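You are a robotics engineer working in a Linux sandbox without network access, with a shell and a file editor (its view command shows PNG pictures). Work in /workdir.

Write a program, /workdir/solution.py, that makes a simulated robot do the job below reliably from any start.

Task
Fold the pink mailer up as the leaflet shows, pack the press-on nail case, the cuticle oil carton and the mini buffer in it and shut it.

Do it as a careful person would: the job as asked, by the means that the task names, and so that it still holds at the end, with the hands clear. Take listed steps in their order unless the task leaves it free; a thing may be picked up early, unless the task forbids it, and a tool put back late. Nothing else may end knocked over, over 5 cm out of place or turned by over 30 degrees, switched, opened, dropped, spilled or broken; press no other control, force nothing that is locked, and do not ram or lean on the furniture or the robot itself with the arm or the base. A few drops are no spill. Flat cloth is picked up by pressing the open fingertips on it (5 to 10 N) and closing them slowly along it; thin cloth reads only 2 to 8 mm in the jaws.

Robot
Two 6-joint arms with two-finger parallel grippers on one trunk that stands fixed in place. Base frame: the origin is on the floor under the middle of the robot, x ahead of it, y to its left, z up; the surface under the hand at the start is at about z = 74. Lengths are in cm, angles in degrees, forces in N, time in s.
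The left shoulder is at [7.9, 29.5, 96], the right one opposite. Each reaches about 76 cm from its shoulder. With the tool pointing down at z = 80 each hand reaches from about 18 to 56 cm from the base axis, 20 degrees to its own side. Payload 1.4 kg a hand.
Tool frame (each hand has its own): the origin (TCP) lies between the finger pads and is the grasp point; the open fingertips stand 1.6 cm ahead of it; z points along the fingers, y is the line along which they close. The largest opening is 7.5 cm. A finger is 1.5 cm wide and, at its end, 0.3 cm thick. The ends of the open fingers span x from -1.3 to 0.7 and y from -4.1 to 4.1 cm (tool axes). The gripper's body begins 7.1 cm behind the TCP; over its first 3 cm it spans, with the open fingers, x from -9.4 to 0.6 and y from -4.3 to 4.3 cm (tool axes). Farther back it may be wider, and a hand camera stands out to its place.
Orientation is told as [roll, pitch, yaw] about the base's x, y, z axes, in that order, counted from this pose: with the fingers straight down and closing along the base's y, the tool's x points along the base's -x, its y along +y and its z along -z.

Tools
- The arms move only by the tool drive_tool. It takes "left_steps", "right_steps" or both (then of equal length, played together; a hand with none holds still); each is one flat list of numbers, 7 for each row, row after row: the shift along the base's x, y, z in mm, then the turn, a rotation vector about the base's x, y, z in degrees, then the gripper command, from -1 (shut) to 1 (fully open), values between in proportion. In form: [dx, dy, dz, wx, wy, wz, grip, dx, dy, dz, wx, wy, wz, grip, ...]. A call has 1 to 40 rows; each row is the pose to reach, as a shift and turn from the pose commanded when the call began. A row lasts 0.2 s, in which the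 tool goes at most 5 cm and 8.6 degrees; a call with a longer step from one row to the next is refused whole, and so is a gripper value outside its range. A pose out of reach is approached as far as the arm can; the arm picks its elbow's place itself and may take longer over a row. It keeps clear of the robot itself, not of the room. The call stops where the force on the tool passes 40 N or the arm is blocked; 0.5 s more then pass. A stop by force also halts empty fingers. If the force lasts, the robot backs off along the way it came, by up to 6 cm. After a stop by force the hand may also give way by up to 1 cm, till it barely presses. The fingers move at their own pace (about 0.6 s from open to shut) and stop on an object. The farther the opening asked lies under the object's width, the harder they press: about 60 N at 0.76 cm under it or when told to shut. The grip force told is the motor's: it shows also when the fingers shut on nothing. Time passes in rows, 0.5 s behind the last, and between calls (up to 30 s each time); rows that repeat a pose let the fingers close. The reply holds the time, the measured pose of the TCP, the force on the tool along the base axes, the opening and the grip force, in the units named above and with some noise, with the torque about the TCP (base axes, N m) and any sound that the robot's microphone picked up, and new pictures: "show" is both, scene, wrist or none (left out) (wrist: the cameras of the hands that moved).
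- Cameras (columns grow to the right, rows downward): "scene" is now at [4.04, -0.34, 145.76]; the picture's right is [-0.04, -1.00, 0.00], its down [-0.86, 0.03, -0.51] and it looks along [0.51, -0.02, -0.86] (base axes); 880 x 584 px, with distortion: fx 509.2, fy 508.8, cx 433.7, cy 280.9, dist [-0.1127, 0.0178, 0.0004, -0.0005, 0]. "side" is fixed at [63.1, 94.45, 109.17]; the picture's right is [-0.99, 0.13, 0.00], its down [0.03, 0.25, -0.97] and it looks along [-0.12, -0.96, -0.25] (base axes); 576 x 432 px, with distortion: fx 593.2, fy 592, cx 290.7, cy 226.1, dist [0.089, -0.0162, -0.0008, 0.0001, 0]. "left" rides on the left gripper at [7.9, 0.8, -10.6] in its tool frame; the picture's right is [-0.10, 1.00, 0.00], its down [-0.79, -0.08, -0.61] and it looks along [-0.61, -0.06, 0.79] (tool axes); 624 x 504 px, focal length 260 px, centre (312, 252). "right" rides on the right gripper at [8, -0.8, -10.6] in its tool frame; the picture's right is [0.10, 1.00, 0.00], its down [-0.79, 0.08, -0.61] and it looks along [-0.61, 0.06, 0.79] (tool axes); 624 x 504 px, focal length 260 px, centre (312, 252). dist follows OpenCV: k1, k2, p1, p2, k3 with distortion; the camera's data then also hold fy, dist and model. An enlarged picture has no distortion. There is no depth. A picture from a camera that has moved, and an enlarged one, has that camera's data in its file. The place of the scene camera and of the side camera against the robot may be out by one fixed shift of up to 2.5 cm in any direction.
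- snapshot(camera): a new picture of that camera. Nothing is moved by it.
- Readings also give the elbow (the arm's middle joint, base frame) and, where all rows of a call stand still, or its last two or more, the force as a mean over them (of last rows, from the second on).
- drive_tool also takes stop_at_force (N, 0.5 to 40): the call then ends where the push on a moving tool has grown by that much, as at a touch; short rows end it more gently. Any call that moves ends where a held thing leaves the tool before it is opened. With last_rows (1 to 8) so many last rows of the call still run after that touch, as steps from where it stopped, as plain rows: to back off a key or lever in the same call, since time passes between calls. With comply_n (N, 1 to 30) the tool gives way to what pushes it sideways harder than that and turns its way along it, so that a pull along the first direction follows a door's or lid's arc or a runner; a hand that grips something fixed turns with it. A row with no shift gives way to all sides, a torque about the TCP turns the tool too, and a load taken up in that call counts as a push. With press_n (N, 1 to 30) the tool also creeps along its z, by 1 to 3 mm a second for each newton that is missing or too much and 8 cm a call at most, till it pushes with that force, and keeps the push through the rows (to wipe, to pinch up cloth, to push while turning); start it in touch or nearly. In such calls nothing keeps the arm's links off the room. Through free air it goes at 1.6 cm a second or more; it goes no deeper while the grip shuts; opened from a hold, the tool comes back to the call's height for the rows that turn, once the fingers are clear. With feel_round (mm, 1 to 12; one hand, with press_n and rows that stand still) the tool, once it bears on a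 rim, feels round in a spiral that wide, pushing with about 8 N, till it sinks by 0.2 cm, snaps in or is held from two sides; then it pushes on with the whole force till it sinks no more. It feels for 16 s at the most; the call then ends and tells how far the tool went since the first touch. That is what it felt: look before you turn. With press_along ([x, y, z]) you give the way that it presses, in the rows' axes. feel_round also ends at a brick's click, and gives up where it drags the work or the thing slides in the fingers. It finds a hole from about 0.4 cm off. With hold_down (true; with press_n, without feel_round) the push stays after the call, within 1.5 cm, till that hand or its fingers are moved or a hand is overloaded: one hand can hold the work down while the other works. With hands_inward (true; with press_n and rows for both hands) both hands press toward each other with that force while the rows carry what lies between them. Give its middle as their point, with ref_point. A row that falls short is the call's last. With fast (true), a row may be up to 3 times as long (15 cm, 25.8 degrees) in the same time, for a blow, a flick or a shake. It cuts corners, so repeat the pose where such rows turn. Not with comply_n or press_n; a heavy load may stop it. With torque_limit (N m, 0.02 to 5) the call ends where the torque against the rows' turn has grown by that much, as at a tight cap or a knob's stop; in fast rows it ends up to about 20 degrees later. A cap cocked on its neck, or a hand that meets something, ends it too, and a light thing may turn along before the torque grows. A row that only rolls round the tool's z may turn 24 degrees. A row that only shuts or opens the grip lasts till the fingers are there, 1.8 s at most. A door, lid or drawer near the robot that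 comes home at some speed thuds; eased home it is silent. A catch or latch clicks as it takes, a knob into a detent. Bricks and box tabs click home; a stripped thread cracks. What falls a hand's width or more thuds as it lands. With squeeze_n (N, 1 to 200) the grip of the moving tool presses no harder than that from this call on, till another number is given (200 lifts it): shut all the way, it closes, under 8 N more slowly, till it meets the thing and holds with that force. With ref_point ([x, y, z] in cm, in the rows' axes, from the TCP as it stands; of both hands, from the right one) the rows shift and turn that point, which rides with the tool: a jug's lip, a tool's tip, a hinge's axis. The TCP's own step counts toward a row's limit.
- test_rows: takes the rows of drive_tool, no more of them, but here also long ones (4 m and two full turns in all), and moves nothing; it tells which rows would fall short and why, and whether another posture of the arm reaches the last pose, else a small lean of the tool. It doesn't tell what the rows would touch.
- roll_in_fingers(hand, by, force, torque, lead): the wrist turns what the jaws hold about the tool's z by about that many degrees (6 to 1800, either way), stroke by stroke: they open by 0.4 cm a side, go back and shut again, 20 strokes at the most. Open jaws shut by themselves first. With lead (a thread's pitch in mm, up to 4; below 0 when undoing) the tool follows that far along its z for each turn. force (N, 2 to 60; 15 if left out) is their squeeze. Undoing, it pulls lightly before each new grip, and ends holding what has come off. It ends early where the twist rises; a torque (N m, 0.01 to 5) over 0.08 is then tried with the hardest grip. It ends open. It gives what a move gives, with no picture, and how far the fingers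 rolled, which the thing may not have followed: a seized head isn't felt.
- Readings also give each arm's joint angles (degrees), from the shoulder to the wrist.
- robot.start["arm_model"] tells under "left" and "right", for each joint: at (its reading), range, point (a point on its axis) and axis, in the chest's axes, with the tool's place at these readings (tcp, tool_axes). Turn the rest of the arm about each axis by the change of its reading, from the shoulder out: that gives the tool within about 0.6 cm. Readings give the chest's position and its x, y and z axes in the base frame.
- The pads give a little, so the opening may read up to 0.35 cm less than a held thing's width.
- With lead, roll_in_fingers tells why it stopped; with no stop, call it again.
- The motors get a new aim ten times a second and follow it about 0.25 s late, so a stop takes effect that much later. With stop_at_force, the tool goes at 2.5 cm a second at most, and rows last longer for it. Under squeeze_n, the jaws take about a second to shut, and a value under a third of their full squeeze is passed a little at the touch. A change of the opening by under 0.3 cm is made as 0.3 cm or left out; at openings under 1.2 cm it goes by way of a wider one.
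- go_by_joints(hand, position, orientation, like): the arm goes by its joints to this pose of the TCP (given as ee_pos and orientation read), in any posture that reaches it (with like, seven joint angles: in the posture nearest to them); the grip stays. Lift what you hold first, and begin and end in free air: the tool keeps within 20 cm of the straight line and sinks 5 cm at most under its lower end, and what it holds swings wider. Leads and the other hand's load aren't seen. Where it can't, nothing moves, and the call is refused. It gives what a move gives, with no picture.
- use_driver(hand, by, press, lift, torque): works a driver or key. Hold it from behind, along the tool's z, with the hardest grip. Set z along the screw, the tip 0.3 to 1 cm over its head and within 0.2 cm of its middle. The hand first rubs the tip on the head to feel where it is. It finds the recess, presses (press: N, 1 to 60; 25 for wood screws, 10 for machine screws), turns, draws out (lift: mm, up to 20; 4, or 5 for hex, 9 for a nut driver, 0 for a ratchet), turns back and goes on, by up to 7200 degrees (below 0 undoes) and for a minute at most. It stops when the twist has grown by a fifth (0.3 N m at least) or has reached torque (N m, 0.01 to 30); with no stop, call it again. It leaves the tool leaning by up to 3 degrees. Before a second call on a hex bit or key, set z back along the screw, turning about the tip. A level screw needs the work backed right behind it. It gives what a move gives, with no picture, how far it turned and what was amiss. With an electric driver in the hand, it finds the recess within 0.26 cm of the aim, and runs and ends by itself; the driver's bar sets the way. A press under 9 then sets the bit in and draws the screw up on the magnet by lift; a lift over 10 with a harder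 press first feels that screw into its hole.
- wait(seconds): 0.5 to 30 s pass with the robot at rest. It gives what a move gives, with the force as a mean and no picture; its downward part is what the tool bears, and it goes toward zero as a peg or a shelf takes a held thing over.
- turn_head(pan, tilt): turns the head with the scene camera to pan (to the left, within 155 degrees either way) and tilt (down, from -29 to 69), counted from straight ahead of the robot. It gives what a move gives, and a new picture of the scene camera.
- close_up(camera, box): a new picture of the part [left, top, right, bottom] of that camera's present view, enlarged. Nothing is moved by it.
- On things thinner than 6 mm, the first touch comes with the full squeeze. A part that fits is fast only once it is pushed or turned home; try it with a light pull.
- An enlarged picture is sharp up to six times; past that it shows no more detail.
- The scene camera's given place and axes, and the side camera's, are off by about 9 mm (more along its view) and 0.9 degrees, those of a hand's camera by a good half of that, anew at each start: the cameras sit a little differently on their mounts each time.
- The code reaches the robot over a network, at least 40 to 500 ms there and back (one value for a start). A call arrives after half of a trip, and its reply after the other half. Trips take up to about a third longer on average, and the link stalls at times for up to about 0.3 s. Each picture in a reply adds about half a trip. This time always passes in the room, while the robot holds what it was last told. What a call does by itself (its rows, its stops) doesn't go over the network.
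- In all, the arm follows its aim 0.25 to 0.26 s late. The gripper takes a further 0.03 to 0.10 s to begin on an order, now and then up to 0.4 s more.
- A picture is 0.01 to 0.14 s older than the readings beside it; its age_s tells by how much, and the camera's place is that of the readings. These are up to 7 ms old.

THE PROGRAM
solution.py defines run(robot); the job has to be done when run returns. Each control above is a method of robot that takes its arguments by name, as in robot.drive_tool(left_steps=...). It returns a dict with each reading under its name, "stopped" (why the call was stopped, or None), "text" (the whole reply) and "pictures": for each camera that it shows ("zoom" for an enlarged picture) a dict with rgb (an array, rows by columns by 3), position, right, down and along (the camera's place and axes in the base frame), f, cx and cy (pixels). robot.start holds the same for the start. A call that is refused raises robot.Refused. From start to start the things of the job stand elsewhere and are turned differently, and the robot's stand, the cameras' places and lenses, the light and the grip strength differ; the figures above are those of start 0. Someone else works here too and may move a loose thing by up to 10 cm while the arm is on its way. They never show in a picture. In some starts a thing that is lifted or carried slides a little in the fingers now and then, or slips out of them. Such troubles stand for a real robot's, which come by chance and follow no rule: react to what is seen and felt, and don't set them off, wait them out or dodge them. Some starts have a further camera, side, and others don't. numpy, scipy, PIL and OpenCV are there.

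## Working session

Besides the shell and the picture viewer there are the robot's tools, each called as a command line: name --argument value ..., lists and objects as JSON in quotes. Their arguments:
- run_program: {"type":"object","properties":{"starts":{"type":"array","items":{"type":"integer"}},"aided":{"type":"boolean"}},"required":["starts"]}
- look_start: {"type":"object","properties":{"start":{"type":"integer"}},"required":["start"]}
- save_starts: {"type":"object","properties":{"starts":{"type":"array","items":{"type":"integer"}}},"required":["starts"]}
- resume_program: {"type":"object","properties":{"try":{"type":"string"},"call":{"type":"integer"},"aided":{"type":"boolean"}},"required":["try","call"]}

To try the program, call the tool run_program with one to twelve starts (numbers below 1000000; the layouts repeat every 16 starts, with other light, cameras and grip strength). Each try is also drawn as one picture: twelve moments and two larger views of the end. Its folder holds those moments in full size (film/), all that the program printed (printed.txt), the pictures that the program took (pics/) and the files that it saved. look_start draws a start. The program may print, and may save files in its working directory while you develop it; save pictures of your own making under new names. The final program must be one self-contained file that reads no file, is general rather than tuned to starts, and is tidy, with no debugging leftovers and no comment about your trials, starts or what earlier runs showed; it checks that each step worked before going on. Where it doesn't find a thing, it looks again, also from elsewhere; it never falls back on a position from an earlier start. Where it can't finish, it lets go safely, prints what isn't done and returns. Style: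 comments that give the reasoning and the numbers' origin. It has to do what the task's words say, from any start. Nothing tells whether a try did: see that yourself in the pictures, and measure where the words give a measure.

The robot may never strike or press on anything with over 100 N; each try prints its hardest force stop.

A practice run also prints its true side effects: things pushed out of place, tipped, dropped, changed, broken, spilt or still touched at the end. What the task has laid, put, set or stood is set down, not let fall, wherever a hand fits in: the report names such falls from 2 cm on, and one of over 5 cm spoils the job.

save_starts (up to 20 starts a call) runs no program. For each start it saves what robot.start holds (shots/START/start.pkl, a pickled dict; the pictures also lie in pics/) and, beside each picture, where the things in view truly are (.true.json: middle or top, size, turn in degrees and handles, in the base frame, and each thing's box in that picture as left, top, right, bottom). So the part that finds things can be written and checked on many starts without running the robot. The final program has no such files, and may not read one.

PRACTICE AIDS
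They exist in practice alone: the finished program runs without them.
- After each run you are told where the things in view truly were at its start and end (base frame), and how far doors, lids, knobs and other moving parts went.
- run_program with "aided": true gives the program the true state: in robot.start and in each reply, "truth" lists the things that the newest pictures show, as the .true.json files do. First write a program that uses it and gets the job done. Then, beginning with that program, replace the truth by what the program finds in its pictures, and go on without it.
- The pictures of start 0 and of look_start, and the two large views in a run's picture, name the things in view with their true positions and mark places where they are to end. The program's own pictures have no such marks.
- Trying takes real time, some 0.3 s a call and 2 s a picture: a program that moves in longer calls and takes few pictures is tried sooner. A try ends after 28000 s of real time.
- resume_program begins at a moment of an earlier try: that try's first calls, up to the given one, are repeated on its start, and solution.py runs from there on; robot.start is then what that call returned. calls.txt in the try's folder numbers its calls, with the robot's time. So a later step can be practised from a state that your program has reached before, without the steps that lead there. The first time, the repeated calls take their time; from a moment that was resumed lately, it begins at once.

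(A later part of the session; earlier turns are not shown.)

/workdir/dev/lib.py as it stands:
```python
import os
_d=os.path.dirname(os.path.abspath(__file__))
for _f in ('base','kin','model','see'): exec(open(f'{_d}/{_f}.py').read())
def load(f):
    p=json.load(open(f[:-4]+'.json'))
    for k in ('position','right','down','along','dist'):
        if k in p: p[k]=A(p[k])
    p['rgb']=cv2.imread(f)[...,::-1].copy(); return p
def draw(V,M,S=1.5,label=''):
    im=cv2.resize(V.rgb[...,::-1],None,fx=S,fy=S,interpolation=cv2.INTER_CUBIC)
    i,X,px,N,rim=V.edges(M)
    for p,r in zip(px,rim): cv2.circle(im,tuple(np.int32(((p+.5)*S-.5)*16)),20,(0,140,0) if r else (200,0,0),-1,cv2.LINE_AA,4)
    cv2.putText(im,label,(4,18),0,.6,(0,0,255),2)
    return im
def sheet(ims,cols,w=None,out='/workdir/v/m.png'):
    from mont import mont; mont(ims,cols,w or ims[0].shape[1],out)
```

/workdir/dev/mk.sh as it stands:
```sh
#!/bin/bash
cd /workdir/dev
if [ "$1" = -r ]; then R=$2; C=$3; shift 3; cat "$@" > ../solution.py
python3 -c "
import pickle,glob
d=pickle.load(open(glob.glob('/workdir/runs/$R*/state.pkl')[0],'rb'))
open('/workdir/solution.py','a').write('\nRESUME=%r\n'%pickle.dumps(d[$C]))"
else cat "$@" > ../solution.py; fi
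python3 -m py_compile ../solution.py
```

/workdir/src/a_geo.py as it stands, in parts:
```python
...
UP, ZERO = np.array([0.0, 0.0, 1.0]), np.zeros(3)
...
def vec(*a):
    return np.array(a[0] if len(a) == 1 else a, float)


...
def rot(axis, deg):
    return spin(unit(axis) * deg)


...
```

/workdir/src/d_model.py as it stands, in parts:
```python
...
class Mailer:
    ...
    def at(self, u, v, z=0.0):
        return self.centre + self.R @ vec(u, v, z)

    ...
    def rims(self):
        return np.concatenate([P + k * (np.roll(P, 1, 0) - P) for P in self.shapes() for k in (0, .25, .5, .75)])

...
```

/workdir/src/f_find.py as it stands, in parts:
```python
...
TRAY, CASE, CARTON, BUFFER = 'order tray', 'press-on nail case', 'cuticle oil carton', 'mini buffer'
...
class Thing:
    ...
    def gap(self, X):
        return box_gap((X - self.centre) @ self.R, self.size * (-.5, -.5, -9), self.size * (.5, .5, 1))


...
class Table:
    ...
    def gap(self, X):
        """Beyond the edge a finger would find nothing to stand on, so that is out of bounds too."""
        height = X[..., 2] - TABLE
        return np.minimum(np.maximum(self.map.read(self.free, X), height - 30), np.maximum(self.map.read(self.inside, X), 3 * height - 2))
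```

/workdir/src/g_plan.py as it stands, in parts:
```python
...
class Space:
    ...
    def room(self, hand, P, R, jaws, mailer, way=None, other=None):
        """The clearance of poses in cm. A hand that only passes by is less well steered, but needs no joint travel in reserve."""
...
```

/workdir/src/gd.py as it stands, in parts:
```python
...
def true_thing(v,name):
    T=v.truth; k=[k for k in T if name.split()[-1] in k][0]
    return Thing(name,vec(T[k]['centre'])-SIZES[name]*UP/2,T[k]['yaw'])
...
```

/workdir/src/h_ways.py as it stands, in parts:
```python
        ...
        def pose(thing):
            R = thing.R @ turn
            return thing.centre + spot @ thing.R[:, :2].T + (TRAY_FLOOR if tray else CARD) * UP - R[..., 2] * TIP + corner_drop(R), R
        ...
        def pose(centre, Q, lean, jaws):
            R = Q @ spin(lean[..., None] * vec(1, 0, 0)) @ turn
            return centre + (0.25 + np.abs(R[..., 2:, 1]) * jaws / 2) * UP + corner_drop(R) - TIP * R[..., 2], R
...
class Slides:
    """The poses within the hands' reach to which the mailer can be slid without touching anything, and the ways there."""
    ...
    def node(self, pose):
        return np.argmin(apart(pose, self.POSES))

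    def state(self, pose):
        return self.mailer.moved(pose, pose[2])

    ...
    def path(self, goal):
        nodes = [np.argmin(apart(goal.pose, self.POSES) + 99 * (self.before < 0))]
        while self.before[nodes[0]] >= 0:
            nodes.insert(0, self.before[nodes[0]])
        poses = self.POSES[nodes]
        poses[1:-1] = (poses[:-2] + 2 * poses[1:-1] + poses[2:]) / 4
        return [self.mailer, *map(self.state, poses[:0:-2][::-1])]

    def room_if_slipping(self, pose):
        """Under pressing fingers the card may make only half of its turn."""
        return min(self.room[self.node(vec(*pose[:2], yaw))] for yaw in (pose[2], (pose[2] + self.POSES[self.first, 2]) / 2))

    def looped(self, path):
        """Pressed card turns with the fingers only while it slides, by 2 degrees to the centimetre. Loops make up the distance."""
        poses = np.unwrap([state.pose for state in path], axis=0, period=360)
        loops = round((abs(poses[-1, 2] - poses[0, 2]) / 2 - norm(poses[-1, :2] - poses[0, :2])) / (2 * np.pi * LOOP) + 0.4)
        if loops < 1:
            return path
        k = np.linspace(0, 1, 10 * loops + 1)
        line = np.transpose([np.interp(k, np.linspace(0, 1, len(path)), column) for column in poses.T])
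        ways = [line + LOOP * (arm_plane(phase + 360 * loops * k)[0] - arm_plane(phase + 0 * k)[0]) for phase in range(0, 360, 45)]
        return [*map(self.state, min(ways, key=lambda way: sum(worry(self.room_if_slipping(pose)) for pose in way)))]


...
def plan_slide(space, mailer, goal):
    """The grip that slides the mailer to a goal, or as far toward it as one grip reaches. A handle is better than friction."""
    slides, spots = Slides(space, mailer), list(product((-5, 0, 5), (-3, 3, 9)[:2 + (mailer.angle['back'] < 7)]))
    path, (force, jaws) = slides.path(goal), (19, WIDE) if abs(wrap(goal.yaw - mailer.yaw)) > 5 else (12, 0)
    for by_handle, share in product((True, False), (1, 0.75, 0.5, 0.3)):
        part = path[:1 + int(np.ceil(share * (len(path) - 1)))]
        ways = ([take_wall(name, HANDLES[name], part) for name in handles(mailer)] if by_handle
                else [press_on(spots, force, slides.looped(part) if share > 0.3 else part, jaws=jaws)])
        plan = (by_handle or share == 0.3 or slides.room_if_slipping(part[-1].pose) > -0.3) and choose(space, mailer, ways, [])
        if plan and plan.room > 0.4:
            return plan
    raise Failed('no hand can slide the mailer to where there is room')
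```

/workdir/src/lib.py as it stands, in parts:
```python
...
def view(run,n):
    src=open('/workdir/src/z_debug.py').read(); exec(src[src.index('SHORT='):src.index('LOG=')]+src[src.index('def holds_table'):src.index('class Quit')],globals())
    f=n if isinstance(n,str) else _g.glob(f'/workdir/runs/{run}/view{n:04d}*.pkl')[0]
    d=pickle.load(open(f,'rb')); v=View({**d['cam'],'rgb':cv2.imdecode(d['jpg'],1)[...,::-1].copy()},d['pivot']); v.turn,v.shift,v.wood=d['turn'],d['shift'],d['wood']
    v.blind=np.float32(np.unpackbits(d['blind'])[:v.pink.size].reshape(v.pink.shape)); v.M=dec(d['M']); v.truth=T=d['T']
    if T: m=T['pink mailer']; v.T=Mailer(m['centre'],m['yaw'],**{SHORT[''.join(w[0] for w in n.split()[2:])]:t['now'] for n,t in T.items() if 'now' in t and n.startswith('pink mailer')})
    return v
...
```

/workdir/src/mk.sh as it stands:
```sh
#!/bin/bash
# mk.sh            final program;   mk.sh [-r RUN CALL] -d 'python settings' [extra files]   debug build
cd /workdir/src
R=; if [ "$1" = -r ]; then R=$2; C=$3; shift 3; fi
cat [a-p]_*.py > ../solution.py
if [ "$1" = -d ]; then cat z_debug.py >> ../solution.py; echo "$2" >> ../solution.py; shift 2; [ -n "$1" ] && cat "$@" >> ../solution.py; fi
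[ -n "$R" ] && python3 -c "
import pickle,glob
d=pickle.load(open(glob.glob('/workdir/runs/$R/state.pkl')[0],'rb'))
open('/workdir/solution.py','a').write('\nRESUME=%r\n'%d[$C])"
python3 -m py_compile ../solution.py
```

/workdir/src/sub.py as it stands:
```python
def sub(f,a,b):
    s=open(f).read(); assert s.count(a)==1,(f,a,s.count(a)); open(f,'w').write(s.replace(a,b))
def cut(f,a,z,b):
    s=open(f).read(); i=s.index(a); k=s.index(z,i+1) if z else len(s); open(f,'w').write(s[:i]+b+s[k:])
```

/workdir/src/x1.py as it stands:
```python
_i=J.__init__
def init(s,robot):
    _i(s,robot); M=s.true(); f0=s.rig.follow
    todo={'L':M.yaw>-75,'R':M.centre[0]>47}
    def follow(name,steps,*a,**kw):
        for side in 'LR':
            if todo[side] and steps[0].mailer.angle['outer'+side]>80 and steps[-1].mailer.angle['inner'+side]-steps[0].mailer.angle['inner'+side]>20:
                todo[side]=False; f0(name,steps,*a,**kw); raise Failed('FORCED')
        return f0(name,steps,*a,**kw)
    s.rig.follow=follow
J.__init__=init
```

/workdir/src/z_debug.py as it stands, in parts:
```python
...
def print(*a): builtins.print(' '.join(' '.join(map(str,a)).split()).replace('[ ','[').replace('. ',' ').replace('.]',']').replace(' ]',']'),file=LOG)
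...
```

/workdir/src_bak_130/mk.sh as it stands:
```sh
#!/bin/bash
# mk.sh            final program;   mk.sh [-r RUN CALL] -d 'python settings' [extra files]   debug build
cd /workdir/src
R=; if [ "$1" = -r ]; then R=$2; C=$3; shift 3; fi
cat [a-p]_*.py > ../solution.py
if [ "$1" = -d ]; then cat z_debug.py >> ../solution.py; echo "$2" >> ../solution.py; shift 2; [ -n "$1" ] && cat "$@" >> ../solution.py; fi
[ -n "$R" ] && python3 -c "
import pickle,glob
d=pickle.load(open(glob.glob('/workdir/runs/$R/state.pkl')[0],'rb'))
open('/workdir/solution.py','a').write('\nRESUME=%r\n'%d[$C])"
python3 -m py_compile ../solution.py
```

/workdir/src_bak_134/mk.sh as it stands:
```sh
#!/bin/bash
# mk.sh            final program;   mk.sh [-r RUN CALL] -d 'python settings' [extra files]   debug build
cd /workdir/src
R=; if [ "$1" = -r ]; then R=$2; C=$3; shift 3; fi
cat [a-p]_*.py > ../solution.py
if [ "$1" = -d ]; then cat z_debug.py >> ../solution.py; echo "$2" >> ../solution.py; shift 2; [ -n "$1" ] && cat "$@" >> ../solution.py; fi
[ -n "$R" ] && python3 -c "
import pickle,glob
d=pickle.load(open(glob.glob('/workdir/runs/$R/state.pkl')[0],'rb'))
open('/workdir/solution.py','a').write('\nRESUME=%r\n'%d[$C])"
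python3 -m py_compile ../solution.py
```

```bash
cd /workdir/src; ./lg 136_start75 | cut -c1-150; ./mk.sh -d 'TRIES=6; MAX_TIME=6000' x1.py
```

```text
== 0 find the mailer 0s
3 stock {x=28.8 y=-9.6 yaw=-161}
== 3 bend the wings 8s
3 SLIDE [29.7 -9.8 -161.1] [31 -12 -140] [-5 9] 7.5
13 stock {x=31.2 yaw=-149}
13 SLIDE [31.1 -10.2 -148.7] [31 -12 -140] [-5 9] 7.5
23 stock {y=-10.3 yaw=-146}
23 SLIDE [31.7 -10.5 -145.9] [31 -9 -130] [-5 9] 7.5
33 stock {x=32.3 y=-7.5 yaw=-140}
33 SLIDE [32.2 -7.7 -139.7] [31 -9 -130] [-5 9] 7.5
43 stock {yaw=-136}
43 PLAN flip_up 2.4 r| l
59 measure r 0.2 wingR~19/21 {wingR=21 yaw=-132}
59 PLAN sweep_over 2.2 r| l
61 look r 0.2 wingR~20/21 
65-74 follow wingR 167/169 [6 -1.5 3.3] {wingR=169}
79 measure r 0.3 wingR~87/88 {wingR=88}
== 79 bend the wings 283s
```

```bash
cd /workdir/src; cat > t.py <<'E'
from gd import *
j=state('136_start75',3)
for n,g in ((3,(31,-12,-140)),(12,(31,-12,-140)),(22,(31,-9,-130)),(32,(31,-9,-130)),(42,(31,-9,-130))):
    v=view('136_start75',n); t=true_thing(v,TRAY); M=v.T; j.space.things[TRAY]=t
    S=Slides(j.space,M); P=S.path(S.state(vec(g))); L=S.looped(P)
    print(n,t.centre[:2],t.yaw,M.pose,'gap %.1f'%t.gap(M.rims()).min(),[round(float(t.gap(s.rims()).min()),1) for s in L],[round(float(S.room_if_slipping(s.pose)),1) for s in L])
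E
python3 t.py
```

```text
Traceback (most recent call last):
  File "/workdir/src/t.py", line 4, in <module>
    v=view('136_start75',n); t=true_thing(v,TRAY); M=v.T; j.space.things[TRAY]=t
                               ~~~~~~~~~~^^^^^^^^
  File "/workdir/src/gd.py", line 28, in true_thing
    T=v.truth; k=[k for k in T if name.split()[-1] in k][0]
                 ~~~~~~~~~~~~~~~~~~~~~~~~~~~~~~~~~~~~~~~^^^
IndexError: list index out of range
```

```bash
cd /workdir/src; sed -i 's/t=true_thing(v,TRAY)/c=true_thing(v,CARTON); t=Thing(TRAY,c.centre+c.R@vec(0,1.17,-.4),c.yaw)/' t.py; python3 t.py
```

```text
3 [62.  8.] -20.0 [  28.8   -9.6 -161. ] gap 1.4 [1.4, 2.7, 3.9, 5.3, 6.4, 6.9, 6.6, 5.4, 3.3, 2.0, 0.7] [1.1, 2.0, 0.0, -1.0, 1.1, 2.5, 1.8, 1.0, 0.5, 1.0, 1.0]
12 [62.32  8.29] -21.0 [  31.2   -9.9 -149. ] gap 0.5 [0.5, 0.1, 1.1, 1.7, 3.1, 4.4, 4.9, 4.5, 3.7, 2.4, 1.1] [0.4, 0.5, -0.3, 1.6, 0.5, 1.4, 2.5, 2.2, 1.4, 0.7, 1.4]
22 [62.64  8.58] -22.0 [  31.8  -10.3 -146. ] gap 0.7 [0.7, 1.6, 3.7, 5.7, 6.8, 6.9, 6.3, 4.7, 2.6, 2.0, 2.6] [0.5, 2.2, 2.7, 2.5, 3.4, 2.2, 1.6, 2.1, 2.9, 1.3, 0.1]
32 [64.58  9.61] -30.0 [  32.3   -7.5 -140. ] gap 0.8 [0.8, 1.3, 3.3, 5.2, 6.6, 7.3, 6.6, 5.2, 3.5, 2.2, 2.7] [0.8, 1.5, 2.0, 1.4, 2.5, 3.4, 2.5, 3.6, 2.9, 2.9, 1.7]
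42 [65.  10.1] -31.0 [  32.7   -6.9 -136. ] gap 0.0 [0.0, 3.0] [0.3, 2.4]
```

```bash
cd /workdir/src; cat > e1.py <<'E'
from sub import *
cut('h_ways.py',"    def room_if_slipping","    def looped(self",'''    def room_if_slipping(self, pose):
        """Under fingers that press near its middle, the blank may fall 60 % short of its turn."""
        state, short = self.state(pose), 0.6 * (self.POSES[self.first, 2] - pose[2])
        centre = state.at(0, 9, 0) - rot(UP, short) @ (9 * state.v)
        return min(self.room[self.node(pose)], self.room[self.node(vec(*centre[:2], pose[2] + short))])

''')
sub('h_ways.py',"room_if_slipping(part[-1].pose) > -0.3","room_if_slipping(part[-1].pose) > 0")
E
python3 e1.py; python3 t.py; grep -n "def pose" -A3 d_model.py;  grep -n "def apart" -A4 h_ways.py; ./mk.sh -d 'TRIES=6; MAX_TIME=6000' x1.py
```

```text
3 [62.  8.] -20.0 [  28.8   -9.6 -161. ] gap 1.4 [1.4, 2.7, 3.9, 5.3, 6.4, 6.9, 6.6, 5.4, 3.3, 2.0, 0.7] [1.1, 2.0, 0.0, -0.5, 0.0, 2.1, 1.1, 0.7, 0.5, 0.4, -0.7]
12 [62.32  8.29] -21.0 [  31.2   -9.9 -149. ] gap 0.5 [0.5, 0.1, 1.1, 1.7, 3.1, 4.4, 4.9, 4.5, 3.7, 2.4, 1.1] [0.4, 0.5, -0.3, 1.5, 1.0, 1.0, 2.5, 2.2, 1.4, 1.0, 0.4]
22 [62.64  8.58] -22.0 [  31.8  -10.3 -146. ] gap 0.7 [0.7, 1.6, 3.7, 5.7, 6.8, 6.9, 6.3, 4.7, 2.6, 2.0, 2.6] [0.5, 2.2, 2.7, 2.5, 2.8, 2.2, 1.6, 1.5, 1.9, -0.5, -1.2]
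32 [64.58  9.61] -30.0 [  32.3   -7.5 -140. ] gap 0.8 [0.8, 1.3, 3.3, 5.2, 6.6, 7.3, 6.6, 5.2, 3.5, 2.2, 2.7] [0.8, 1.5, 2.0, 2.5, 2.5, 3.4, 2.5, 3.6, 2.9, 0.8, 1.7]
42 [65.  10.1] -31.0 [  32.7   -6.9 -136. ] gap 0.0 [0.0, 3.0] [0.3, 2.4]
397:def apart(pose, other):
398-    """How far poses (x, y, yaw) are from each other; 4 degrees count as a centimetre."""
399-    off = vec(pose) - other
400-    return np.hypot(norm(off[..., :2]), wrap(off[..., 2]) / 4)
401-
```

```bash
cd /workdir/src; sed -i 's/0.6 \* (self.POSES\[self.first, 2\] - pose\[2\])/0.6 * wrap(self.mailer.yaw - pose[2])/' h_ways.py; python3 t.py | head -1 | cut -c1-60; ./mk.sh -d 'TRIES=6; MAX_TIME=6000' x1.py
```

```text
3 [62.  8.] -20.0 [  28.8   -9.6 -161. ] gap 1.4 [1.4, 2.7, 
```

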